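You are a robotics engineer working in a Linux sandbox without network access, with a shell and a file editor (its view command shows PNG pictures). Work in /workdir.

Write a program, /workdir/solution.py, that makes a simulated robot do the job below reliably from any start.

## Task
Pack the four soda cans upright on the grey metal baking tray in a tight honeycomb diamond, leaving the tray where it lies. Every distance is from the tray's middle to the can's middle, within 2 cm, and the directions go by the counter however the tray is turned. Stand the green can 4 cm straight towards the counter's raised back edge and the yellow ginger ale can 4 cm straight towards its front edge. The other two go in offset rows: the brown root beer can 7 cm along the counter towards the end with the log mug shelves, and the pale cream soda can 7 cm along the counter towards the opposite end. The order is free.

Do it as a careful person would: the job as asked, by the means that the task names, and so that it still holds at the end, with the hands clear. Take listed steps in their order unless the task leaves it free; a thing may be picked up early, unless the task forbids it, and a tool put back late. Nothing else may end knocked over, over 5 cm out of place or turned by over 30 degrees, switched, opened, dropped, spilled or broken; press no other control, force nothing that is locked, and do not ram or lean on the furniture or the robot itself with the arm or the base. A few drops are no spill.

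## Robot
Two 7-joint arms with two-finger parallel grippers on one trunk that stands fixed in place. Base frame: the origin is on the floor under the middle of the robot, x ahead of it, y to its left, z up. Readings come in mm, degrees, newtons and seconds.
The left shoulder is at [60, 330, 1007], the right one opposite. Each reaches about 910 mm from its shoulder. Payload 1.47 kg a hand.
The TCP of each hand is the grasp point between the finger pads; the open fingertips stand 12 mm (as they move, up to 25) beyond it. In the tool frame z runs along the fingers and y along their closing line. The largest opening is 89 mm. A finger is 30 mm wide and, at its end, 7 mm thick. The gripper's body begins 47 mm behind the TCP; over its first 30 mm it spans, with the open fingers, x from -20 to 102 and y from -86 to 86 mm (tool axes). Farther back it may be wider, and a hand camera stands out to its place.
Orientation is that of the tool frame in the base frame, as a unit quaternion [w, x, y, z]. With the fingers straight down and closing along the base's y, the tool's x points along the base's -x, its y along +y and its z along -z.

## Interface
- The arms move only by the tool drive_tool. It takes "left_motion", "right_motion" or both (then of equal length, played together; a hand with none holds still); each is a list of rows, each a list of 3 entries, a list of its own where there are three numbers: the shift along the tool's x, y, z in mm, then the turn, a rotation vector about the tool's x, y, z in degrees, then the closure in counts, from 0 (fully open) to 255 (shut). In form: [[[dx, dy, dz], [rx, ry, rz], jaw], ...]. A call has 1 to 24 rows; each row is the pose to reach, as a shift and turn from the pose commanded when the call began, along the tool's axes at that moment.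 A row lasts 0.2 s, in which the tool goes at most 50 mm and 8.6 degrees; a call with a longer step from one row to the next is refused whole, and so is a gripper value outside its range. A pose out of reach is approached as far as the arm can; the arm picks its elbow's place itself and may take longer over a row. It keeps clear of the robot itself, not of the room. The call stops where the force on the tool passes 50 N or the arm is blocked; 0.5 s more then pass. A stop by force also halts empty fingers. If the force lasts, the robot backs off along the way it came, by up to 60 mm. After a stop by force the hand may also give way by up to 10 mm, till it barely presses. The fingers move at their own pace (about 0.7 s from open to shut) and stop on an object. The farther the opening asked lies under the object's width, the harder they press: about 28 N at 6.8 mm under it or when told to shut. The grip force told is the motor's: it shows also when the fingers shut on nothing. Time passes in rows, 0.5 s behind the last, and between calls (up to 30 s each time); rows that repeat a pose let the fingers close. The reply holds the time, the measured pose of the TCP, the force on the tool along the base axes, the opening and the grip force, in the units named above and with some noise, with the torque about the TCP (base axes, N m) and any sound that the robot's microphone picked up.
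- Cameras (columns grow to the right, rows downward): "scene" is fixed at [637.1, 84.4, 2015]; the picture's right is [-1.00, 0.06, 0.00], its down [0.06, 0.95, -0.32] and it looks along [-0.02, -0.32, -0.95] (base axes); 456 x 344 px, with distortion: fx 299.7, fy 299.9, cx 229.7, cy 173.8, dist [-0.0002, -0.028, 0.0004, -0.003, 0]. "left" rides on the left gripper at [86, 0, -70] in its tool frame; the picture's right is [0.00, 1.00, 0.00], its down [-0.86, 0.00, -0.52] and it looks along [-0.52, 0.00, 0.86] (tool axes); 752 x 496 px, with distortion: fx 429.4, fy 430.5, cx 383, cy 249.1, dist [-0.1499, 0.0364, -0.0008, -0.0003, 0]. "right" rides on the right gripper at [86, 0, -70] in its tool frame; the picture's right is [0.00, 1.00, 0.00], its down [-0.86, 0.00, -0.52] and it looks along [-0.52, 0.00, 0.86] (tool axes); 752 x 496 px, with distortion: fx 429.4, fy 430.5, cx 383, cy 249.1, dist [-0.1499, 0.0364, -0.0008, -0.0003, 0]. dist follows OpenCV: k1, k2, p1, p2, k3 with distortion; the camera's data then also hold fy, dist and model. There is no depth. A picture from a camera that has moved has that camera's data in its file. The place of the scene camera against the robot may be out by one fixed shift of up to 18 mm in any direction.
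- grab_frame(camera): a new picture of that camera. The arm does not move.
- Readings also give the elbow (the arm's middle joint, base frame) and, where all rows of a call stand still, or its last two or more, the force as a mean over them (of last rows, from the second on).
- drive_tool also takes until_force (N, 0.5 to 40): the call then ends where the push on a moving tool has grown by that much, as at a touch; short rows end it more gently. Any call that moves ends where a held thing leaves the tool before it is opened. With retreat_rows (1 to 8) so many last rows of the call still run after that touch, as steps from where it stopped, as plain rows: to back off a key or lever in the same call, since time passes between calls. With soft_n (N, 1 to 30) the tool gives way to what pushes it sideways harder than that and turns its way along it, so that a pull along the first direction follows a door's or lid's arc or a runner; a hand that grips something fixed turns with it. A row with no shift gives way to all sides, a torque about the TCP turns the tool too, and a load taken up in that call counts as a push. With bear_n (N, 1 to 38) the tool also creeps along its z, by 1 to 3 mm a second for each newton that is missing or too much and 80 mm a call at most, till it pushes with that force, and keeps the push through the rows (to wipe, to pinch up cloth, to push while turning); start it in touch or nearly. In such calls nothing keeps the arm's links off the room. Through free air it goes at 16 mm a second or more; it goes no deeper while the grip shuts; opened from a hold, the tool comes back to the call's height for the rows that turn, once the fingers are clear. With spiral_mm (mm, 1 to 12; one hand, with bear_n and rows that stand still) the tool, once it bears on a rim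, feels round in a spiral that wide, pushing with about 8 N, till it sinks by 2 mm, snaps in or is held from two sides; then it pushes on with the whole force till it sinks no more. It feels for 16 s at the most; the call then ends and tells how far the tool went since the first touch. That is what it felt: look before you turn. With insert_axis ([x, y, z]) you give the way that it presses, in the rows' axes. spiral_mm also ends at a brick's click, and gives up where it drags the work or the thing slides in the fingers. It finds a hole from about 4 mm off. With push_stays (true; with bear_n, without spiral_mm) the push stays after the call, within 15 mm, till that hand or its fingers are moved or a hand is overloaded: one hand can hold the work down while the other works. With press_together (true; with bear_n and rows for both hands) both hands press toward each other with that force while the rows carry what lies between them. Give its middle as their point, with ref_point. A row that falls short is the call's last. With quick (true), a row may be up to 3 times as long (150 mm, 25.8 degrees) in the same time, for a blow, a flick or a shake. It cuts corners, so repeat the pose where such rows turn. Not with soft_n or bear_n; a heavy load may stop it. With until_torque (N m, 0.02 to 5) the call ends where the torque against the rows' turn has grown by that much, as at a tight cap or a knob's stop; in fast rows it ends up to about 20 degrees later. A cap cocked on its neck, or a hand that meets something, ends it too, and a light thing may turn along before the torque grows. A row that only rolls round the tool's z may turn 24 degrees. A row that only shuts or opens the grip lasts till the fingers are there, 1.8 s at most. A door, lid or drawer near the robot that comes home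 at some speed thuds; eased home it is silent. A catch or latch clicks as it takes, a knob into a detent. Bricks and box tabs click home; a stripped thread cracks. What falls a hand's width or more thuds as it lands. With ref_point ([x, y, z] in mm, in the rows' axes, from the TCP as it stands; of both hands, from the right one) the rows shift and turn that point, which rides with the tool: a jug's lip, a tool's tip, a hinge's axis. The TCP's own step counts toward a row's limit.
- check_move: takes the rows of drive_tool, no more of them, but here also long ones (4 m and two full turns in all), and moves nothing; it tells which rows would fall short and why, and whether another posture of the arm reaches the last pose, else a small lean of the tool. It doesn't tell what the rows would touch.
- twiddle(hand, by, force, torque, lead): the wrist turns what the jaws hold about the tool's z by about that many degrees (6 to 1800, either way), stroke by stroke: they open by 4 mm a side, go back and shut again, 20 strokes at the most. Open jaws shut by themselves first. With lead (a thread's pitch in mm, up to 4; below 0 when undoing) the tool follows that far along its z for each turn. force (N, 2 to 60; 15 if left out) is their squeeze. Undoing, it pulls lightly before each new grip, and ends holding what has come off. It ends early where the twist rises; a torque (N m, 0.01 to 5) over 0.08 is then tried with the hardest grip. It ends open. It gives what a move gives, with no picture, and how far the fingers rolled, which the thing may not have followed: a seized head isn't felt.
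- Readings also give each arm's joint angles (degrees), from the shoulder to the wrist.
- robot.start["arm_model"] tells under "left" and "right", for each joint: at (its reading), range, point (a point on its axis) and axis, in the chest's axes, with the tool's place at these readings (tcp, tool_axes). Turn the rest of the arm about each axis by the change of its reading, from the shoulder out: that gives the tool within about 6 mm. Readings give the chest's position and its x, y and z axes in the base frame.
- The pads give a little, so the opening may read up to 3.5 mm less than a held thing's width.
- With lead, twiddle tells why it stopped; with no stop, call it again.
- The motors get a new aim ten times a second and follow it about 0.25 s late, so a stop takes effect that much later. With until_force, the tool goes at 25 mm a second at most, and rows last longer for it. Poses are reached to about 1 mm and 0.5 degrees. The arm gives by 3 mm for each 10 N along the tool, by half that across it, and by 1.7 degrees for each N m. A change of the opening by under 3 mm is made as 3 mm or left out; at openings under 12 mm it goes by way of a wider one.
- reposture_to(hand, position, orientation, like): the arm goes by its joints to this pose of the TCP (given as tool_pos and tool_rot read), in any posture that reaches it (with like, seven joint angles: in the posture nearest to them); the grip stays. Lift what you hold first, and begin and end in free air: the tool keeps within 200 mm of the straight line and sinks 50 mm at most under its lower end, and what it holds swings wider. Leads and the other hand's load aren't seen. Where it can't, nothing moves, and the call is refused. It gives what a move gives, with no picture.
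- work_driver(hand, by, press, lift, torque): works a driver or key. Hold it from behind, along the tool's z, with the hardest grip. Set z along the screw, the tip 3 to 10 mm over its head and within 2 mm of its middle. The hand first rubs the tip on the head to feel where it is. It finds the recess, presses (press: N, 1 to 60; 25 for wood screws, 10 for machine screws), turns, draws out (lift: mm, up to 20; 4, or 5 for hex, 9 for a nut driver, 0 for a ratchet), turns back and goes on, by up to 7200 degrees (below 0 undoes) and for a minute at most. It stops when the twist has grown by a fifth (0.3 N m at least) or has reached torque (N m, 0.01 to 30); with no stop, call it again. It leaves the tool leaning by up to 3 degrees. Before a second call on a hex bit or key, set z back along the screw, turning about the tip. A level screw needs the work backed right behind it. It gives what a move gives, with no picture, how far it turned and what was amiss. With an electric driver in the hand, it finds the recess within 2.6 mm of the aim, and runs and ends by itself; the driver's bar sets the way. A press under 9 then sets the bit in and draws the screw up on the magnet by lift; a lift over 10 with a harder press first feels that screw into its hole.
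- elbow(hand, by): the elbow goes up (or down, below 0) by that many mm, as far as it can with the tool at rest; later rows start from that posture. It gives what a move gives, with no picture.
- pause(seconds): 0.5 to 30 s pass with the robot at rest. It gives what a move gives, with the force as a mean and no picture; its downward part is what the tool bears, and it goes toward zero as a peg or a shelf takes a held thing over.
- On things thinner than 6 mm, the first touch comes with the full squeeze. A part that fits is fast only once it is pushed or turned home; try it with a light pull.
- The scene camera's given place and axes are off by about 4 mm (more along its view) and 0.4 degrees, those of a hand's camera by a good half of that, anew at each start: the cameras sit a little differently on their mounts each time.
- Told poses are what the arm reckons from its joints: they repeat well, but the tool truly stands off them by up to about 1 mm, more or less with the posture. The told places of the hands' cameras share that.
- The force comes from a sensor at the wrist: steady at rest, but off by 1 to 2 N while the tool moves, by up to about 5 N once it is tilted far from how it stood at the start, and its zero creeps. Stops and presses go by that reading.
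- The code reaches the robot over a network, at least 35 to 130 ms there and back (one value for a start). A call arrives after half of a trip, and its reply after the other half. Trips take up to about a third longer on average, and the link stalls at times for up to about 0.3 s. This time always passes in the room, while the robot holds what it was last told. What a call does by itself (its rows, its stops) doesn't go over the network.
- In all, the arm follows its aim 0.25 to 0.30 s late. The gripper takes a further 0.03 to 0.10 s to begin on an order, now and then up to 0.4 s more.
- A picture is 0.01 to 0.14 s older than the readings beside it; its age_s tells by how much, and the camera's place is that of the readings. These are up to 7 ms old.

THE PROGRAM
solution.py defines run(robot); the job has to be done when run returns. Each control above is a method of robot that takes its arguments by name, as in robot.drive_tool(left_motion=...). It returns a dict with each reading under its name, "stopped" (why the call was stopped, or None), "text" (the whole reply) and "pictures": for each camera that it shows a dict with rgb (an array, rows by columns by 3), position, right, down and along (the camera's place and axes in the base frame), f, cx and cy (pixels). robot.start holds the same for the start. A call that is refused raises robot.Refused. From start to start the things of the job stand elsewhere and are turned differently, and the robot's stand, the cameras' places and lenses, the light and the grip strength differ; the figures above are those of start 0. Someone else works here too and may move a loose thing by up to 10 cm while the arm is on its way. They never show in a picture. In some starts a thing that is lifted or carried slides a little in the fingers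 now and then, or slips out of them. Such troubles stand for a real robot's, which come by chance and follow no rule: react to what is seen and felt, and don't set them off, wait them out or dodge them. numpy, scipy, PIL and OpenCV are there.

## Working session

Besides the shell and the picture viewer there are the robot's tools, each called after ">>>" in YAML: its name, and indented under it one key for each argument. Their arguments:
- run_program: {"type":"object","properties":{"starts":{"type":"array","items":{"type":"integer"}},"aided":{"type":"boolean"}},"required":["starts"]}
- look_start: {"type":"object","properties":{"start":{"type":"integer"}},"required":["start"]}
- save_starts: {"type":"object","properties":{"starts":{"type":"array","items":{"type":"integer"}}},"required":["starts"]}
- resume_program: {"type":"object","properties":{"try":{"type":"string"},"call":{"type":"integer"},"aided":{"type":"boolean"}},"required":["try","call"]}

Start 0 reads:
time: 0.0
left_tool_pos: [373.0, 118.4, 1174.7]
left_tool_rot: [0.0, 0.0, 1.0, 0.0]
left_contact_force: [0.0, 0.0, 0.0]
left_torque: [0.0, 0.0, 0.0]
left_grip_width: 88.9
left_grasp_force: 0.0
left_joint angles: [53.3, -16.4, -15.1, 98.7, -4.2, 97.1, -141.7]
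left_elbow: [50.0, 366.1, 1301.9]
right_tool_pos: [301.6, -649.5, 1231.0]
right_tool_rot: [0.0, 0.001, 1.0, -0.001]
right_contact_force: [0.0, 0.0, 0.0]
right_torque: [0.0, 0.0, 0.0]
right_grip_width: 88.9
right_grasp_force: 0.0
right_joint angles: [-45.2, -6.6, -6.8, 79.7, -0.9, 106.8, 127.9]
right_elbow: [68.2, -346.9, 1304.2]
chest position: [0.1, 0.0, 1006.9]
chest axes: [[1.0, 0.0, 0.0], [0.0, 1.0, 0.0], [0.0, 0.0, 1.0]]
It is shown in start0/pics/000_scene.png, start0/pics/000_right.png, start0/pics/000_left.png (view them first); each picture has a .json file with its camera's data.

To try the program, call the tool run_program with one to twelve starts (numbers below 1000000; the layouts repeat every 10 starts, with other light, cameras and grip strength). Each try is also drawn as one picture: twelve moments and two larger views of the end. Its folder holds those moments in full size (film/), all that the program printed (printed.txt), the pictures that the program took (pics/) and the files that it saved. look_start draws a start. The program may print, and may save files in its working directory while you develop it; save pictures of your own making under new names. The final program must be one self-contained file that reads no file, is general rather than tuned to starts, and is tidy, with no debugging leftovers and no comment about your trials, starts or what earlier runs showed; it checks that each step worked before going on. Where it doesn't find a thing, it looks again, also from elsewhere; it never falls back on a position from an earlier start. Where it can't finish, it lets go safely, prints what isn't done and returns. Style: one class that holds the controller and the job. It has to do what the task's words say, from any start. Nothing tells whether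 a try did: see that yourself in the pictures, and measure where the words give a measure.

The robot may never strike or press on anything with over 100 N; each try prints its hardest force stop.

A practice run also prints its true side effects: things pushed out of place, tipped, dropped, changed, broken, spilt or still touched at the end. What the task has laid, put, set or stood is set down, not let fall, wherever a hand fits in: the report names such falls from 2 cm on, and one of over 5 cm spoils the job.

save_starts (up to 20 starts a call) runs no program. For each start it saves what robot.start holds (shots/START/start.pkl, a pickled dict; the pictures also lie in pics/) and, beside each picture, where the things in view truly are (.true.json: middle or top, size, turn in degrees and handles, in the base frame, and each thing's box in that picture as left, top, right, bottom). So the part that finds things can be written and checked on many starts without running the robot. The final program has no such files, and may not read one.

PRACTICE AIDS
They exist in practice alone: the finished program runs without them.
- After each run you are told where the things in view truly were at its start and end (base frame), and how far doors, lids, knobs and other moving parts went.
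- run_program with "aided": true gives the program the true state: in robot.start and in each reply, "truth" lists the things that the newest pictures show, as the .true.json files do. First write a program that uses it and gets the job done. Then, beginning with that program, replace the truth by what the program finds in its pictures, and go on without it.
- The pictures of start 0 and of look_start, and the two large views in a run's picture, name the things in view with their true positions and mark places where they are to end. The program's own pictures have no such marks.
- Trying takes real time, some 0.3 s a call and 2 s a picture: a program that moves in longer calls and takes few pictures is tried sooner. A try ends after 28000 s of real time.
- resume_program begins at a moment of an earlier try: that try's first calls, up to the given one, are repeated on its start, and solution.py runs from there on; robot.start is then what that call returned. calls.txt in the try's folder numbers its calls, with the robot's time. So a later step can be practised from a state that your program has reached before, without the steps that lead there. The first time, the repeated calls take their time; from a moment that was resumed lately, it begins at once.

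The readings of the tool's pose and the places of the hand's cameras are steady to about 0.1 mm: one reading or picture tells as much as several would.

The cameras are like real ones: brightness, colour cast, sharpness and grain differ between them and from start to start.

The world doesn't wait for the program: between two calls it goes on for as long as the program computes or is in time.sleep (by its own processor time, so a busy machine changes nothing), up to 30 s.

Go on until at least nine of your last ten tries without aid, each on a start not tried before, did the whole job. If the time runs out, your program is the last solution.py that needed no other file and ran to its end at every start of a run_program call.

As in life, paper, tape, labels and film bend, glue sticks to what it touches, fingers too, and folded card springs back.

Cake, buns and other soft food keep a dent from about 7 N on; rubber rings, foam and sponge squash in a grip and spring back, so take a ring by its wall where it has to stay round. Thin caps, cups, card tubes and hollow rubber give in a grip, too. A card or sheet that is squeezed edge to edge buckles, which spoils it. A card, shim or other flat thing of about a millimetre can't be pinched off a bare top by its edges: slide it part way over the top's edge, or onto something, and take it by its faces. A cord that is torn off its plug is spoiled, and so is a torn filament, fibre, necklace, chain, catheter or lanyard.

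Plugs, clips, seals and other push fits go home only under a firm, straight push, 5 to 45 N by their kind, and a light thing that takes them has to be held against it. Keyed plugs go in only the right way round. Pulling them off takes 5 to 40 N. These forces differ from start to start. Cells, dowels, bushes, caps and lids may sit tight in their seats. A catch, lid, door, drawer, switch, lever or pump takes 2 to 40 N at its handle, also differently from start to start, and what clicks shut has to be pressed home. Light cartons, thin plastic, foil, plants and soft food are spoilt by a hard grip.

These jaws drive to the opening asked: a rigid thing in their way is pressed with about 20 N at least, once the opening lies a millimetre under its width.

```bash
cd /workdir; ls -laR . | head -50; cat start0/pics/*.json
```

```text
.:
total 16
drwxr-xr-x  4 agent agent 4096 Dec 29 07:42 .
drwxr-xr-x 22 root  root  4096 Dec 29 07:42 ..
drwxr-xr-x  2 agent agent 4096 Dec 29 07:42 pics
drwxr-xr-x  3 agent agent 4096 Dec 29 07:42 start0

./pics:
total 8
drwxr-xr-x 2 agent agent 4096 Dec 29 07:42 .
drwxr-xr-x 4 agent agent 4096 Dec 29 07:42 ..

./start0:
total 12
drwxr-xr-x 3 agent agent 4096 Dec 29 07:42 .
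drwxr-xr-x 4 agent agent 4096 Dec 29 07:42 ..
drwxr-xr-x 2 agent agent 4096 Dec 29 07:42 pics

./start0/pics:
total 1228
drwxr-xr-x 2 agent agent   4096 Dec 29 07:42 .
drwxr-xr-x 3 agent agent   4096 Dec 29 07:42 ..
-rw-r--r-- 1 agent agent    270 Jan  1  1970 000_left.json
-rw-r--r-- 1 agent agent 528845 Jan  1  1970 000_left.png
-rw-r--r-- 1 agent agent    273 Jan  1  1970 000_right.json
-rw-r--r-- 1 agent agent 491715 Jan  1  1970 000_right.png
-rw-r--r-- 1 agent agent    273 Jan  1  1970 000_scene.json
-rw-r--r-- 1 agent agent 207452 Jan  1  1970 000_scene.png
{"position": [287.2, 118.6, 1245.2], "right": [0.0005, 1.0, -0.0008], "down": [0.8561, 0.0, 0.5168], "along": [0.5168, -0.001, -0.8561], "f": 429.4, "cx": 383.0, "cy": 249.1, "fy": 430.5, "dist": [-0.1499, 0.0364, -0.0008, -0.0003, 0], "model": "radial", "age_s": 0.128}{"position": [215.5, -648.7, 1301.9], "right": [0.0021, 1.0, -0.0022], "down": [0.856, -0.0007, 0.5169], "along": [0.5169, -0.003, -0.856], "f": 429.4, "cx": 383.0, "cy": 249.1, "fy": 430.5, "dist": [-0.1499, 0.0364, -0.0008, -0.0003, 0], "model": "radial", "age_s": 0.132}{"position": [637.1, 84.4, 2015.0], "right": [-0.9982, 0.0603, 0.0], "down": [0.0571, 0.9467, -0.3172], "along": [-0.0191, -0.3166, -0.9484], "f": 299.7, "cx": 229.7, "cy": 173.8, "fy": 299.9, "dist": [-0.0002, -0.028, 0.0004, -0.003, 0], "model": "radial", "age_s": 0.111}
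```

View /workdir/start0/pics/000_scene.png

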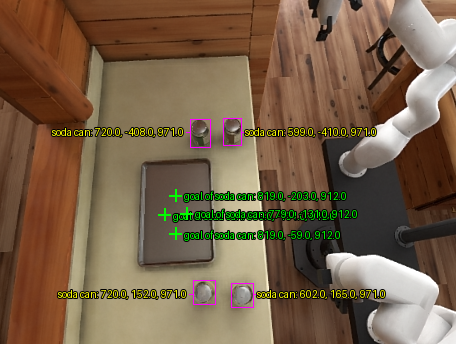

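View /workdir/start0/pics/000_right.png

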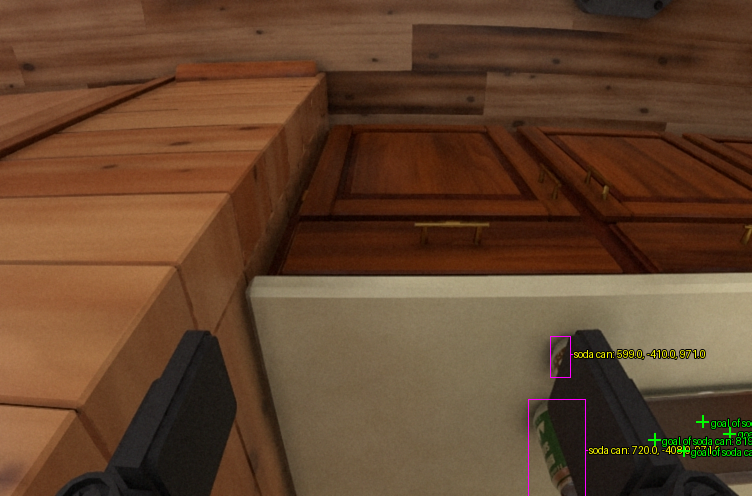

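View /workdir/start0/pics/000_left.png

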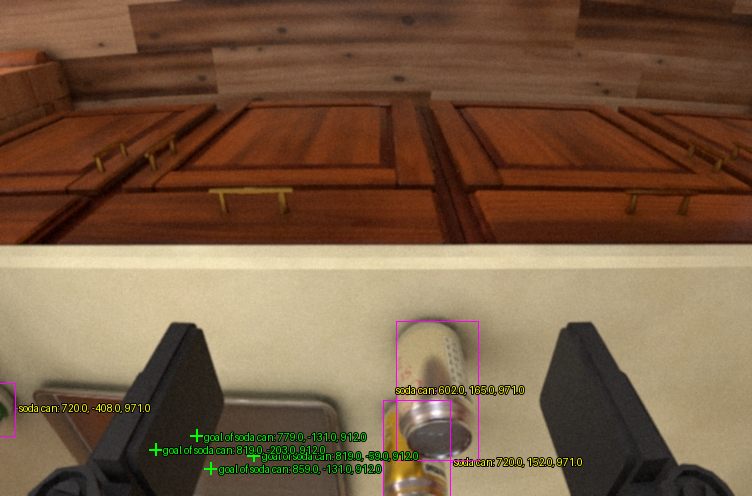

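>>> save_starts:
  starts: [0,1,2,3,4,5,6,7,8,9,10,11,12,13,14,15,16,17,18,19]

```text
shots/0: start.pkl, pics/000_scene.true.json, pics/000_right.true.json, pics/000_left.true.json
shots/1: start.pkl, pics/000_scene.true.json, pics/000_right.true.json, pics/000_left.true.json
shots/2: start.pkl, pics/000_scene.true.json, pics/000_right.true.json, pics/000_left.true.json
shots/3: start.pkl, pics/000_scene.true.json, pics/000_right.true.json, pics/000_left.true.json
shots/4: start.pkl, pics/000_scene.true.json, pics/000_right.true.json, pics/000_left.true.json
shots/5: start.pkl, pics/000_scene.true.json, pics/000_right.true.json, pics/000_left.true.json
shots/6: start.pkl, pics/000_scene.true.json, pics/000_right.true.json, pics/000_left.true.json
shots/7: start.pkl, pics/000_scene.true.json, pics/000_right.true.json, pics/000_left.true.json
shots/8: start.pkl, pics/000_scene.true.json, pics/000_right.true.json, pics/000_left.true.json
shots/9: start.pkl, pics/000_scene.true.json, pics/000_right.true.json, pics/000_left.true.json
shots/10: start.pkl, pics/000_scene.true.json, pics/000_right.true.json, pics/000_left.true.json
shots/11: start.pkl, pics/000_scene.true.json, pics/000_right.true.json, pics/000_left.true.json
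shots/12: start.pkl, pics/000_scene.true.json, pics/000_right.true.json, pics/000_left.true.json
shots/13: start.pkl, pics/000_scene.true.json, pics/000_right.true.json, pics/000_left.true.json
shots/14: start.pkl, pics/000_scene.true.json, pics/000_right.true.json, pics/000_left.true.json
shots/15: start.pkl, pics/000_scene.true.json, pics/000_right.true.json, pics/000_left.true.json
shots/16: start.pkl, pics/000_scene.true.json, pics/000_right.true.json, pics/000_left.true.json
shots/17: start.pkl, pics/000_scene.true.json, pics/000_right.true.json, pics/000_left.true.json
shots/18: start.pkl, pics/000_scene.true.json, pics/000_right.true.json, pics/000_left.true.json
shots/19: start.pkl, pics/000_scene.true.json, pics/000_right.true.json, pics/000_left.true.json
```

>>> look_start:
  start: 1

```text
time: 0.0
left_tool_pos: [321.7, 222.8, 1163.0]
left_tool_rot: [0.0, 0.0, 1.0, 0.0]
left_contact_force: [0.0, 0.0, 0.0]
left_torque: [0.0, 0.0, 0.0]
left_grip_width: 88.9
left_grasp_force: 0.2
left_joint angles: [70.5, -41.0, -26.7, 113.8, -17.6, 103.3, -134.5]
left_elbow: [30.1, 485.9, 1259.1]
right_tool_pos: [387.0, -560.2, 1111.8]
right_tool_rot: [0.002, 0.0, 1.0, 0.0]
right_contact_force: [0.0, 0.0, 0.0]
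right_torque: [0.0, 0.0, 0.0]
right_grip_width: 88.9
right_grasp_force: 0.1
right_joint angles: [-54.9, -15.4, 16.5, 108.4, 4.5, 86.3, 140.7]
right_elbow: [55.1, -297.0, 1303.0]
chest position: [0.1, -0.1, 1007.0]
chest axes: [[1.0, 0.0, 0.0], [0.0, 1.0, 0.0], [0.0, 0.0, 1.0]]
pictures: runs/002_start1/pics/000_scene.png, runs/002_start1/pics/000_right.png, runs/002_start1/pics/000_left.png
```

```bash
cd /workdir; cat shots/0/pics/000_scene.true.json; echo; python3 -c "
import pickle
s=pickle.load(open('shots/0/start.pkl','rb'))
for k,v in s.items():
    if k=='pictures':
        for c,p in v.items(): print(c,{a:(b if a!='rgb' else b.shape) for a,b in p.items()})
    else: print(k,repr(v))
"; nproc; python3 -c "import cv2,scipy,numpy,sys;print(cv2.__version__,scipy.__version__,numpy.__version__,sys.version)"; pip list 2>/dev/null
```

```text
{"time_s": 0.0, "things": [{"name": "soda can", "centre": [720.0, -408.0, 971.0], "size": [66.0, 66.0, 122.0], "yaw": 0.0, "tilt": 0, "foot_top_z": [910.0, 1032.0], "box": [190, 119, 210, 147]}, {"name": "baking sheet", "top": [819.0, -131.0, 914.0], "size": [355.0, 235.0], "yaw": 90.0}, {"name": "soda can", "centre": [720.0, 152.0, 971.0], "size": [66.0, 66.0, 122.0], "yaw": 0.0, "tilt": 0, "foot_top_z": [910.0, 1032.0], "box": [193, 280, 215, 304]}, {"name": "soda can", "centre": [599.0, -410.0, 971.0], "size": [66.0, 66.0, 122.0], "yaw": -9.0, "tilt": 0, "foot_top_z": [910.0, 1032.0], "box": [223, 118, 241, 145]}, {"name": "soda can", "centre": [602.0, 165.0, 971.0], "size": [66.0, 66.0, 122.0], "yaw": -8.0, "tilt": 0, "foot_top_z": [910.0, 1032.0], "box": [231, 283, 253, 307]}]}
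stopped None
text 'time: 0.0\nleft_tool_pos: [373.0, 118.4, 1174.7]\nleft_tool_rot: [0.0, 0.0, 1.0, 0.0]\nleft_contact_force: [0.0, 0.0, 0.0]\nleft_torque: [0.0, 0.0, 0.0]\nleft_grip_width: 88.9\nleft_grasp_force: 0.0\nleft_joint angles: [53.3, -16.4, -15.1, 98.7, -4.2, 97.1, -141.7]\nleft_elbow: [50.0, 366.1, 1301.9]\nright_tool_pos: [301.6, -649.5, 1231.0]\nright_tool_rot: [0.0, 0.001, 1.0, -0.001]\nright_contact_force: [0.0, 0.0, 0.0]\nright_torque: [0.0, 0.0, 0.0]\nright_grip_width: 88.9\nright_grasp_force: 0.0\nright_joint angles: [-45.2, -6.6, -6.8, 79.7, -0.9, 106.8, 127.9]\nright_elbow: [68.2, -346.9, 1304.2]\nchest position: [0.1, 0.0, 1006.9]\nchest axes: [[1.0, 0.0, 0.0], [0.0, 1.0, 0.0], [0.0, 0.0, 1.0]]'
time 0.0
left_tool_pos [373.0, 118.4, 1174.7]
left_tool_rot [0.0, 0.0, 1.0, 0.0]
left_contact_force [0.0, 0.0, 0.0]
left_torque [0.0, 0.0, 0.0]
left_grip_width 88.9
left_grasp_force 0.0
left_joint angles [53.3, -16.4, -15.1, 98.7, -4.2, 97.1, -141.7]
left_elbow [50.0, 366.1, 1301.9]
right_tool_pos [301.6, -649.5, 1231.0]
right_tool_rot [0.0, 0.001, 1.0, -0.001]
right_contact_force [0.0, 0.0, 0.0]
right_torque [0.0, 0.0, 0.0]
right_grip_width 88.9
right_grasp_force 0.0
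right_joint angles [-45.2, -6.6, -6.8, 79.7, -0.9, 106.8, 127.9]
right_elbow [68.2, -346.9, 1304.2]
chest position [0.1, 0.0, 1006.9]
chest axes [[1.0, 0.0, 0.0], [0.0, 1.0, 0.0], [0.0, 0.0, 1.0]]
scene {'position': array([ 637.1,   84.4, 2015. ]), 'right': array([-0.9982,  0.0603,  0.    ]), 'down': array([ 0.0571,  0.9467, -0.3172]), 'along': array([-0.0191, -0.3166, -0.9484]), 'f': 299.7, 'cx': 229.7, 'cy': 173.8, 'fy': 299.9, 'dist': array([-0.0002, -0.028 ,  0.0004, -0.003 ,  0.    ]), 'model': 'radial', 'age_s': 0.111, 'rgb': (344, 456, 3)}
right {'position': array([ 215.5, -648.7, 1301.9]), 'right': array([ 0.0021,  1.    , -0.0022]), 'down': array([ 8.560e-01, -7.000e-04,  5.169e-01]), 'along': array([ 0.5169, -0.003 , -0.856 ]), 'f': 429.4, 'cx': 383.0, 'cy': 249.1, 'fy': 430.5, 'dist': array([-0.1499,  0.0364, -0.0008, -0.0003,  0.    ]), 'model': 'radial', 'age_s': 0.132, 'rgb': (496, 752, 3)}
left {'position': array([ 287.2,  118.6, 1245.2]), 'right': array([ 5.e-04,  1.e+00, -8.e-04]), 'down': array([0.8561, 0.    , 0.5168]), 'along': array([ 0.5168, -0.001 , -0.8561]), 'f': 429.4, 'cx': 383.0, 'cy': 249.1, 'fy': 430.5, 'dist': array([-0.1499,  0.0364, -0.0008, -0.0003,  0.    ]), 'model': 'radial', 'age_s': 0.128, 'rgb': (496, 752, 3)}
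arm_model {'left': {'at': [53.27, -16.43, -15.06, 98.75, -4.24, 97.07, -141.74], 'range': [[-175.0, 175.0], [-116.0, 118.0], [-175.0, 175.0], [-3.0, 181.0], [-175.0, 175.0], [-95.0, 178.0], [-175.0, 175.0]], 'point': [[60.0, 330.0, 0.0], [60.0, 330.0, 0.0], [10.4, 396.4, 281.0], [50.5, 365.6, 295.4], [313.3, 165.5, 414.5], [313.3, 165.5, 414.5], [373.0, 118.4, 317.6]], 'axis': [[0.0, 0.0, -1.0], [0.8015, 0.598, 0.0], [0.1691, -0.2267, -0.9592], [0.6249, 0.7772, -0.0735], [-0.779, 0.6146, -0.124], [0.6194, 0.7851, -0.0002], [-0.0006, 0.0007, 1.0]], 'slides': [False, False, False, False, False, False, False], 'tcp': [373.1, 118.3, 167.8], 'tool_axes': [[-1.0, 0.0002, -0.0006], [0.0002, 1.0, -0.0007], [0.0006, -0.0007, -1.0]]}, 'right': {'at': [-45.2, -6.6, -6.77, 79.66, -0.85, 106.79, 127.92], 'range': [[-175.0, 175.0], [-116.0, 118.0], [-175.0, 175.0], [-3.0, 181.0], [-175.0, 175.0], [-95.0, 178.0], [-175.0, 175.0]], 'point': [[60.0, -330.0, 0.0], [60.0, -330.0, 0.0], [36.3, -306.1, 291.1], [68.4, -347.2, 297.0], [254.7, -588.9, 470.7], [254.7, -588.9, 470.7], [301.4, -649.1, 373.9]], 'axis': [[0.0, 0.0, 1.0], [0.7096, 0.7046, 0.0], [-0.081, 0.0815, 0.9934], [0.7872, 0.6166, 0.0135], [0.5869, -0.7557, 0.2906], [0.7899, 0.6132, -0.0007], [0.0006, -0.0019, -1.0]], 'slides': [False, False, False, False, False, False, False], 'tcp': [301.5, -649.4, 224.1], 'tool_axes': [[-1.0, 0.0017, -0.0006], [0.0017, 1.0, -0.0019], [0.0006, -0.0019, -1.0]]}}
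2
4.12.0 1.16.1 2.3.5 3.13.15 (main, Aug  5 2026, 12:25:43) [GCC 15.3.0]
```

```bash
cd /workdir; python3 -c "
import pickle,numpy as np,cv2
ims=[pickle.load(open(f'shots/{i}/start.pkl','rb'))['pictures']['scene']['rgb'] for i in range(20)]
print([i.shape for i in ims])
def pad(i):
    o=np.zeros((400,520,3),np.uint8);o[:i.shape[0],:i.shape[1]]=i[:400,:520];return o
ims=[pad(i) for i in ims]
for n in range(2):
  m=np.vstack([np.hstack([ims[n*10+k] if k<10 else 0*ims[0] for k in range(r*4,r*4+4)]) for r in range(3)])
  cv2.imwrite(f'pics/m{n}.png',m[...,::-1])
"
```

```text
[(344, 456, 3), (344, 456, 3), (344, 456, 3), (344, 456, 3), (344, 456, 3), (344, 456, 3), (344, 456, 3), (344, 456, 3), (344, 456, 3), (344, 456, 3), (344, 456, 3), (344, 456, 3), (344, 456, 3), (344, 456, 3), (344, 456, 3), (344, 456, 3), (344, 456, 3), (344, 456, 3), (344, 456, 3), (344, 456, 3)]
```

View /workdir/pics/m0.png

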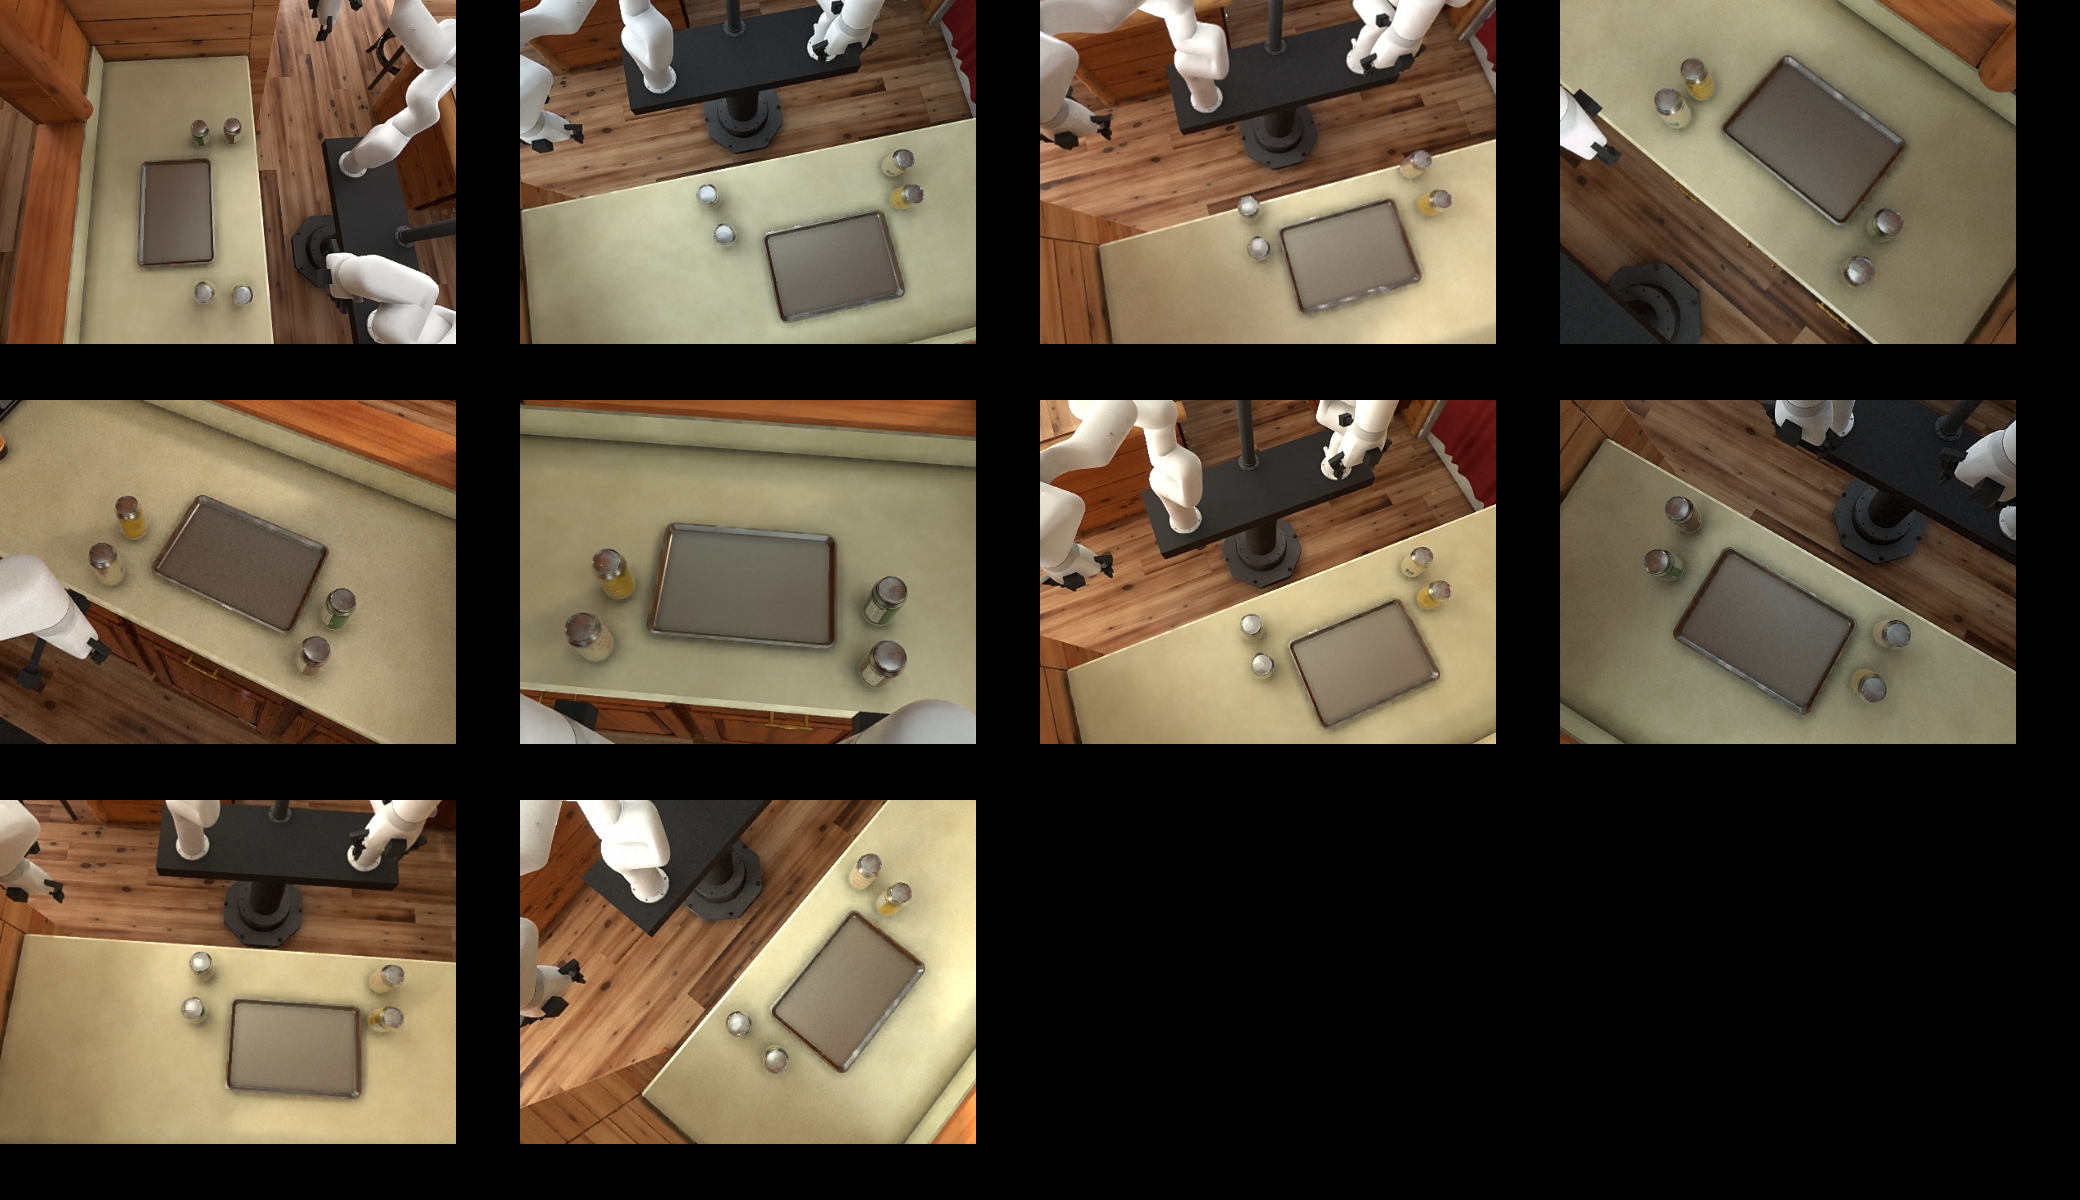

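```bash
cd /workdir; python3 -c "
import pickle,numpy as np,json
for i in range(20):
    s=pickle.load(open(f'shots/{i}/start.pkl','rb'))
    t=json.load(open(f'shots/{i}/pics/000_scene.true.json'))
    p=s['pictures']['scene']
    print(i,'L',s['left_tool_pos'],'R',s['right_tool_pos'],'chest',s['chest position'],'cam',p['position'],p['f'],p['dist'], [ (s['pictures'][h]['f'],s['pictures'][h]['rgb'].shape) for h in ('left','right')])
    for th in t['things']: print('    ',th['name'],th.get('centre',th.get('top')),th['size'],th['yaw'])
"
```

```text
0 L [373.0, 118.4, 1174.7] R [301.6, -649.5, 1231.0] chest [0.1, 0.0, 1006.9] cam [ 637.1   84.4 2015. ] 299.7 [-0.0002 -0.028   0.0004 -0.003   0.    ] [(429.4, (496, 752, 3)), (429.4, (496, 752, 3))]
     soda can [720.0, -408.0, 971.0] [66.0, 66.0, 122.0] 0.0
     baking sheet [819.0, -131.0, 914.0] [355.0, 235.0] 90.0
     soda can [720.0, 152.0, 971.0] [66.0, 66.0, 122.0] 0.0
     soda can [599.0, -410.0, 971.0] [66.0, 66.0, 122.0] -9.0
     soda can [602.0, 165.0, 971.0] [66.0, 66.0, 122.0] -8.0
1 L [321.7, 222.8, 1163.0] R [387.0, -560.2, 1111.8] chest [0.1, -0.1, 1007.0] cam [ 768.2 -129.  2063.8] 360.6 [-0.0002 -0.028   0.0004 -0.003   0.    ] [(429.4, (496, 752, 3)), (429.4, (496, 752, 3))]
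     soda can [720.0, -183.0, 971.0] [66.0, 66.0, 122.0] 0.0
     baking sheet [871.0, 119.0, 914.0] [355.0, 235.0] 90.0
     soda can [720.0, 377.0, 971.0] [66.0, 66.0, 122.0] 0.0
     soda can [598.0, -209.0, 971.0] [66.0, 66.0, 122.0] 8.0
     soda can [613.0, 381.0, 971.0] [66.0, 66.0, 122.0] -84.0
2 L [350.9, 174.4, 1203.3] R [351.7, -604.8, 1228.9] chest [-0.2, -0.1, 1007.1] cam [ 768.5 -245.5 2053.3] 352.7 [-0.0002 -0.028   0.0004 -0.003   0.    ] [(429.4, (496, 752, 3)), (429.4, (496, 752, 3))]
     soda can [701.0, -272.0, 971.0] [66.0, 66.0, 122.0] -82.0
     baking sheet [786.0, -10.0, 914.0] [355.0, 235.0] 90.0
     soda can [709.0, 280.0, 971.0] [66.0, 66.0, 122.0] 0.0
     soda can [579.0, -270.0, 971.0] [66.0, 66.0, 122.0] 0.0
     soda can [579.0, 270.0, 971.0] [66.0, 66.0, 122.0] 0.0
3 L [457.8, 64.9, 1197.3] R [276.0, -667.4, 1167.5] chest [0.1, -0.0, 1006.9] cam [ 476.2 -372.6 2020.1] 463.4 [-0.0002 -0.028   0.0004 -0.003   0.    ] [(429.4, (496, 752, 3)), (429.4, (496, 752, 3))]
     soda can [720.0, -456.0, 971.0] [66.0, 66.0, 122.0] 0.0
     baking sheet [795.0, -195.0, 914.0] [355.0, 235.0] 90.0
     soda can [720.0, 104.0, 971.0] [66.0, 66.0, 122.0] 0.0
     soda can [600.0, -469.0, 971.0] [66.0, 66.0, 122.0] -178.0
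     soda can [627.0, 99.0, 971.0] [66.0, 66.0, 122.0] 176.0
4 L [358.0, 158.6, 1156.6] R [363.1, -590.7, 1161.8] chest [0.0, 0.1, 1006.8] cam [ 245.  -212.3 1974.8] 463.4 [-0.0002 -0.028   0.0004 -0.003   0.    ] [(429.4, (496, 752, 3)), (429.4, (496, 752, 3))]
     soda can [720.0, -245.0, 971.0] [66.0, 66.0, 122.0] 0.0
     baking sheet [762.0, 23.0, 914.0] [355.0, 235.0] 90.0
     soda can [720.0, 315.0, 971.0] [66.0, 66.0, 122.0] 0.0
     soda can [590.0, -235.0, 971.0] [66.0, 66.0, 122.0] 0.0
     soda can [580.0, 296.0, 971.0] [66.0, 66.0, 122.0] -97.0
5 L [355.8, 163.1, 1238.5] R [369.5, -129.7, 1241.4] chest [-0.1, -0.2, 1007.0] cam [ 327.2  -19.  1814.6] 456.5 [-0.0002 -0.028   0.0004 -0.003   0.    ] [(429.4, (496, 752, 3)), (429.4, (496, 752, 3))]
     soda can [720.0, -255.0, 971.0] [66.0, 66.0, 122.0] 0.0
     baking sheet [763.0, 26.0, 914.0] [355.0, 235.0] 90.0
     soda can [731.0, 294.0, 971.0] [66.0, 66.0, 122.0] -95.0
     soda can [590.0, -245.0, 971.0] [66.0, 66.0, 122.0] 0.0
     soda can [595.0, 310.0, 971.0] [66.0, 66.0, 122.0] -2.0
6 L [362.2, 148.9, 1221.9] R [362.3, -592.3, 1139.4] chest [-0.0, 0.0, 1007.0] cam [ 816.4 -261.4 2039. ] 361.7 [-0.0002 -0.028   0.0004 -0.003   0.    ] [(429.4, (496, 752, 3)), (429.4, (496, 752, 3))]
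     soda can [720.0, -259.0, 971.0] [66.0, 66.0, 122.0] 0.0
     baking sheet [812.0, 28.0, 914.0] [355.0, 235.0] 90.0
     soda can [720.0, 301.0, 971.0] [66.0, 66.0, 122.0] 0.0
     soda can [607.0, -247.0, 971.0] [66.0, 66.0, 122.0] 9.0
     soda can [607.0, 306.0, 971.0] [66.0, 66.0, 122.0] -99.0
7 L [319.0, 32.2, 1215.1] R [357.9, -294.0, 1146.9] chest [0.0, -0.1, 1007.1] cam [ 694.7 -140.6 1876.1] 375.4 [-0.0002 -0.028   0.0004 -0.003   0.    ] [(429.4, (496, 752, 3)), (429.4, (496, 752, 3))]
     soda can [720.0, -459.0, 971.0] [66.0, 66.0, 122.0] 0.0
     baking sheet [730.0, -175.0, 914.0] [355.0, 235.0] 90.0
     soda can [720.0, 101.0, 971.0] [66.0, 66.0, 122.0] 0.0
     soda can [591.0, -485.0, 971.0] [66.0, 66.0, 122.0] 92.0
     soda can [590.0, 91.0, 971.0] [66.0, 66.0, 122.0] 0.0
8 L [343.2, 189.0, 1221.4] R [458.0, -658.3, 1112.0] chest [-0.0, 0.1, 1007.1] cam [ 844.  -141.1 2019.1] 366.3 [-0.0002 -0.028   0.0004 -0.003   0.    ] [(429.4, (496, 752, 3)), (429.4, (496, 752, 3))]
     soda can [720.0, -242.0, 971.0] [66.0, 66.0, 122.0] 0.0
     baking sheet [801.0, 54.0, 914.0] [355.0, 235.0] 90.0
     soda can [709.0, 302.0, 971.0] [66.0, 66.0, 122.0] -172.0
     soda can [590.0, -232.0, 971.0] [66.0, 66.0, 122.0] 0.0
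     soda can [590.0, 308.0, 971.0] [66.0, 66.0, 122.0] 0.0
9 L [320.7, 8.2, 1200.7] R [257.4, -678.5, 1152.8] chest [0.1, -0.1, 1007.2] cam [ 598.1 -460.5 1996.4] 385.7 [-0.0002 -0.028   0.0004 -0.003   0.    ] [(429.4, (496, 752, 3)), (429.4, (496, 752, 3))]
     soda can [720.0, -497.0, 971.0] [66.0, 66.0, 122.0] 0.0
     baking sheet [762.0, -223.0, 914.0] [355.0, 235.0] 90.0
     soda can [698.0, 41.0, 971.0] [66.0, 66.0, 122.0] 82.0
     soda can [590.0, -487.0, 971.0] [66.0, 66.0, 122.0] 0.0
     soda can [590.0, 53.0, 971.0] [66.0, 66.0, 122.0] 0.0
10 L [385.2, 70.0, 1216.5] R [302.4, -649.2, 1236.0] chest [0.1, 0.0, 1007.0] cam [ 862.5 -305.3 2032.1] 387.1 [-0.0002 -0.028   0.0004 -0.003   0.    ] [(429.4, (496, 752, 3)), (429.4, (496, 752, 3))]
     soda can [720.0, -408.0, 971.0] [66.0, 66.0, 122.0] 0.0
     baking sheet [819.0, -131.0, 914.0] [355.0, 235.0] 90.0
     soda can [720.0, 152.0, 971.0] [66.0, 66.0, 122.0] 0.0
     soda can [599.0, -410.0, 971.0] [66.0, 66.0, 122.0] -9.0
     soda can [602.0, 165.0, 971.0] [66.0, 66.0, 122.0] -8.0
11 L [341.9, 191.3, 1209.5] R [388.1, -560.1, 1150.4] chest [0.1, -0.2, 1007.1] cam [ 762.5  -79.8 2075.2] 327.5 [-0.0002 -0.028   0.0004 -0.003   0.    ] [(429.4, (496, 752, 3)), (429.4, (496, 752, 3))]
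     soda can [720.0, -183.0, 971.0] [66.0, 66.0, 122.0] 0.0
     baking sheet [871.0, 119.0, 914.0] [355.0, 235.0] 90.0
     soda can [720.0, 377.0, 971.0] [66.0, 66.0, 122.0] 0.0
     soda can [598.0, -209.0, 971.0] [66.0, 66.0, 122.0] 8.0
     soda can [613.0, 381.0, 971.0] [66.0, 66.0, 122.0] -84.0
12 L [373.2, 118.8, 1195.7] R [351.5, -604.6, 1218.1] chest [-0.2, -0.1, 1006.8] cam [ 696.9  -49.8 2058.8] 301.1 [-0.0002 -0.028   0.0004 -0.003   0.    ] [(429.4, (496, 752, 3)), (429.4, (496, 752, 3))]
     soda can [701.0, -272.0, 971.0] [66.0, 66.0, 122.0] -82.0
     baking sheet [786.0, -10.0, 914.0] [355.0, 235.0] 90.0
     soda can [709.0, 280.0, 971.0] [66.0, 66.0, 122.0] 0.0
     soda can [579.0, -270.0, 971.0] [66.0, 66.0, 122.0] 0.0
     soda can [579.0, 270.0, 971.0] [66.0, 66.0, 122.0] 0.0
13 L [318.3, 36.2, 1168.6] R [276.0, -667.4, 1213.7] chest [-0.1, 0.0, 1006.9] cam [ 669.6 -258.7 2040. ] 312.8 [-0.0002 -0.028   0.0004 -0.003   0.    ] [(429.4, (496, 752, 3)), (429.4, (496, 752, 3))]
     soda can [720.0, -456.0, 971.0] [66.0, 66.0, 122.0] 0.0
     baking sheet [795.0, -195.0, 914.0] [355.0, 235.0] 90.0
     soda can [720.0, 104.0, 971.0] [66.0, 66.0, 122.0] 0.0
     soda can [600.0, -469.0, 971.0] [66.0, 66.0, 122.0] -178.0
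     soda can [627.0, 99.0, 971.0] [66.0, 66.0, 122.0] 176.0
14 L [362.5, 148.2, 1207.8] R [282.5, -521.6, 1238.7] chest [0.0, -0.0, 1007.1] cam [ 708.2 -284.  2035.3] 348.7 [-0.0002 -0.028   0.0004 -0.003   0.    ] [(429.4, (496, 752, 3)), (429.4, (496, 752, 3))]
     soda can [720.0, -245.0, 971.0] [66.0, 66.0, 122.0] 0.0
     baking sheet [762.0, 23.0, 914.0] [355.0, 235.0] 90.0
     soda can [720.0, 315.0, 971.0] [66.0, 66.0, 122.0] 0.0
     soda can [590.0, -235.0, 971.0] [66.0, 66.0, 122.0] 0.0
     soda can [580.0, 296.0, 971.0] [66.0, 66.0, 122.0] -97.0
15 L [366.7, 138.4, 1235.6] R [362.9, -592.1, 1227.4] chest [-0.0, -0.1, 1006.9] cam [ 720.2   95.4 2038.1] 272.6 [-0.0002 -0.028   0.0004 -0.003   0.    ] [(429.4, (496, 752, 3)), (429.4, (496, 752, 3))]
     soda can [720.0, -255.0, 971.0] [66.0, 66.0, 122.0] 0.0
     baking sheet [763.0, 26.0, 914.0] [355.0, 235.0] 90.0
     soda can [731.0, 294.0, 971.0] [66.0, 66.0, 122.0] -95.0
     soda can [590.0, -245.0, 971.0] [66.0, 66.0, 122.0] 0.0
     soda can [595.0, 310.0, 971.0] [66.0, 66.0, 122.0] -2.0
16 L [341.5, 191.2, 1224.3] R [363.1, -592.0, 1137.0] chest [0.1, 0.0, 1007.0] cam [ 370.   -40.2 2017.7] 463.4 [-0.0002 -0.028   0.0004 -0.003   0.    ] [(429.4, (496, 752, 3)), (429.4, (496, 752, 3))]
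     soda can [720.0, -259.0, 971.0] [66.0, 66.0, 122.0] 0.0
     baking sheet [812.0, 28.0, 914.0] [355.0, 235.0] 90.0
     soda can [720.0, 301.0, 971.0] [66.0, 66.0, 122.0] 0.0
     soda can [607.0, -247.0, 971.0] [66.0, 66.0, 122.0] 9.0
     soda can [607.0, 306.0, 971.0] [66.0, 66.0, 122.0] -99.0
17 L [385.0, 73.0, 1176.2] R [274.2, -668.6, 1165.6] chest [-0.2, 0.0, 1007.0] cam [ 482.3 -186.1 2006.8] 463.4 [-0.0002 -0.028   0.0004 -0.003   0.    ] [(429.4, (496, 752, 3)), (429.4, (496, 752, 3))]
     soda can [720.0, -459.0, 971.0] [66.0, 66.0, 122.0] 0.0
     baking sheet [730.0, -175.0, 914.0] [355.0, 235.0] 90.0
     soda can [720.0, 101.0, 971.0] [66.0, 66.0, 122.0] 0.0
     soda can [591.0, -485.0, 971.0] [66.0, 66.0, 122.0] 92.0
     soda can [590.0, 91.0, 971.0] [66.0, 66.0, 122.0] 0.0
18 L [340.4, 193.5, 1135.0] R [458.5, -658.5, 1111.9] chest [-0.1, 0.1, 1007.1] cam [ 705.6 -441.9 1997. ] 463.4 [-0.0002 -0.028   0.0004 -0.003   0.    ] [(429.4, (496, 752, 3)), (429.4, (496, 752, 3))]
     soda can [720.0, -242.0, 971.0] [66.0, 66.0, 122.0] 0.0
     baking sheet [801.0, 54.0, 914.0] [355.0, 235.0] 90.0
     soda can [709.0, 302.0, 971.0] [66.0, 66.0, 122.0] -172.0
     soda can [590.0, -232.0, 971.0] [66.0, 66.0, 122.0] 0.0
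     soda can [590.0, 308.0, 971.0] [66.0, 66.0, 122.0] 0.0
19 L [385.9, 67.6, 1145.9] R [357.1, -358.5, 1156.0] chest [-0.1, -0.2, 1007.2] cam [ 789.7  -95.3 1861.6] 364.3 [-0.0002 -0.028   0.0004 -0.003   0.    ] [(429.4, (496, 752, 3)), (429.4, (496, 752, 3))]
     soda can [720.0, -497.0, 971.0] [66.0, 66.0, 122.0] 0.0
     baking sheet [762.0, -223.0, 914.0] [355.0, 235.0] 90.0
     soda can [698.0, 41.0, 971.0] [66.0, 66.0, 122.0] 82.0
     soda can [590.0, -487.0, 971.0] [66.0, 66.0, 122.0] 0.0
     soda can [590.0, 53.0, 971.0] [66.0, 66.0, 122.0] 0.0
```

View /workdir/pics/m1.png

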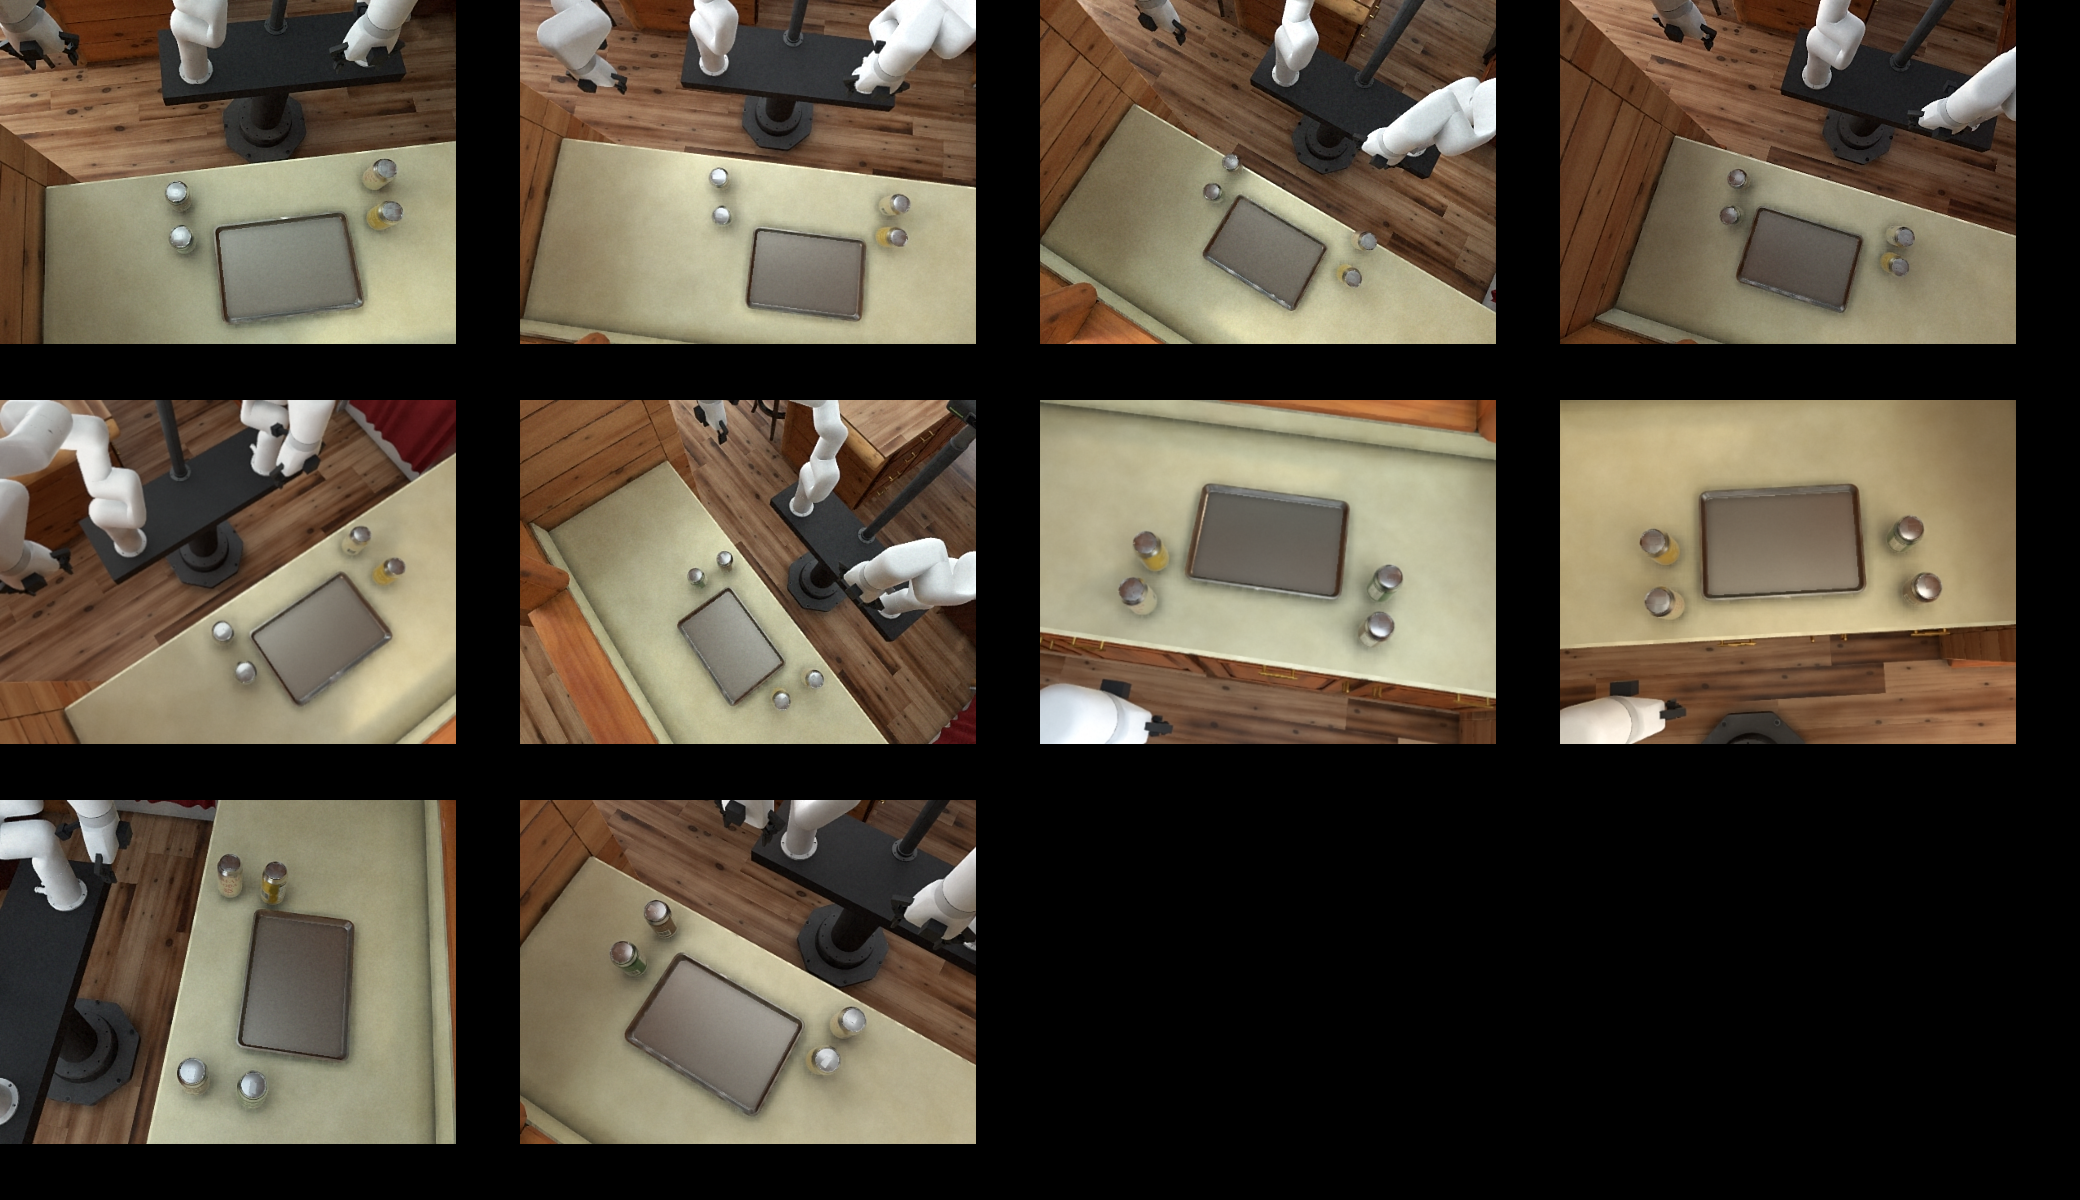

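View /workdir/runs/002_start1/pics/000_scene.png

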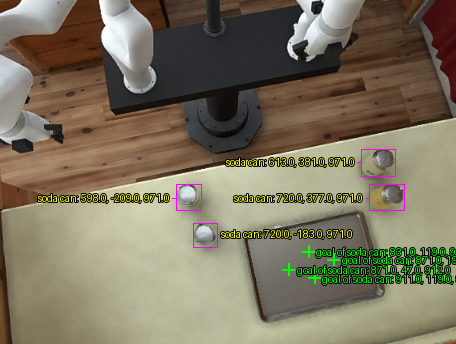

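```bash
cd /workdir; mkdir -p dev; cat > dev/base.py <<'EOF'
import numpy as np, cv2, pickle
from scipy.spatial.transform import Rotation as Rot
def q2R(q): return Rot.from_quat([q[1],q[2],q[3],q[0]]).as_matrix()
def R2q(R):
    q=Rot.from_matrix(R).as_quat(); return [float(q[3]),float(q[0]),float(q[1]),float(q[2])]
def aim(yaw,dip):
    y,d=np.radians([yaw,dip])
    z=np.array([np.cos(d)*np.cos(y),np.cos(d)*np.sin(y),-np.sin(d)])
    x=np.array([np.sin(d)*np.cos(y),np.sin(d)*np.sin(y),np.cos(d)])
    return np.column_stack([x,np.cross(z,x),z])
class C:
    def __init__(s,r): s.r=r; s.last=r.start; s.jaw={'left':0,'right':0}
    def pose(s,h): return np.array(s.last[h+'_tool_pos']),q2R(s.last[h+'_tool_rot'])
    def move(s,h,p,R,jaw=None,step=40,**kw):
        if jaw is not None: s.jaw[h]=jaw
        for _ in range(4):
            p0,R0=s.pose(h)
            d=R0.T@(np.array(p)-p0); rv=np.degrees(Rot.from_matrix(R0.T@R).as_rotvec())
            n=max(1,int(np.ceil(max(np.linalg.norm(d)/step,np.linalg.norm(rv)/8))))
            rows=[[(d*k/n).tolist(),(rv*k/n).tolist(),s.jaw[h]] for k in range(1,min(n,24)+1)]
            s.last=s.r.drive_tool(**{h+'_motion':rows},**kw)
            if n<=24: break
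        print(h,'->',np.round(p),'got',s.last[h+'_tool_pos'],s.last[h+'_joint angles'],s.last['stopped'],list(s.last['pictures']))
    def rep(s,h,p,R,like=None):
        kw={} if like is None else {'like':like}
        s.last=s.r.reposture_to(hand=h,position=list(map(float,p)),orientation=R2q(R),**kw)
        print('rep',h,s.last[h+'_tool_pos'],s.last[h+'_joint angles'],s.last['stopped'])
    def grab(s,c):
        s.last=s.r.grab_frame(camera=c); return s.last['pictures'][c]
EOF
cat dev/base.py > solution.py; cat >> solution.py <<'EOF'
def run(robot):
    c=C(robot)
    p,R=c.pose('left')
    print(robot.check_move(left_motion=[[[0,0,0],[0,0,170],0]]))
    print(robot.check_move(left_motion=[[[0,0,0],[0,0,-170],0]])['text'])
    c.rep('left',[450,250,1250],aim(0,70))
    print(c.last['text'])
    c.grab('left')
    print(c.last['text'])
    c.rep('right',[450,-330,1250],aim(0,70))
    c.move('left',[560,250,1250],aim(0,35))
    print(c.last['text'])
    c.move('right',[560,-330,1250],aim(0,35))
    c.move('right',[560,-330,1300],aim(-20,-25))
    c.move('left',[560,250,1300],aim(0,-25))
    c.move('left',[500,400,1300],aim(60,-25))
    c.move('right',[500,-400,1300],aim(-60,-25))
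    c.grab('scene')
EOF
```

```text
(no output)
```

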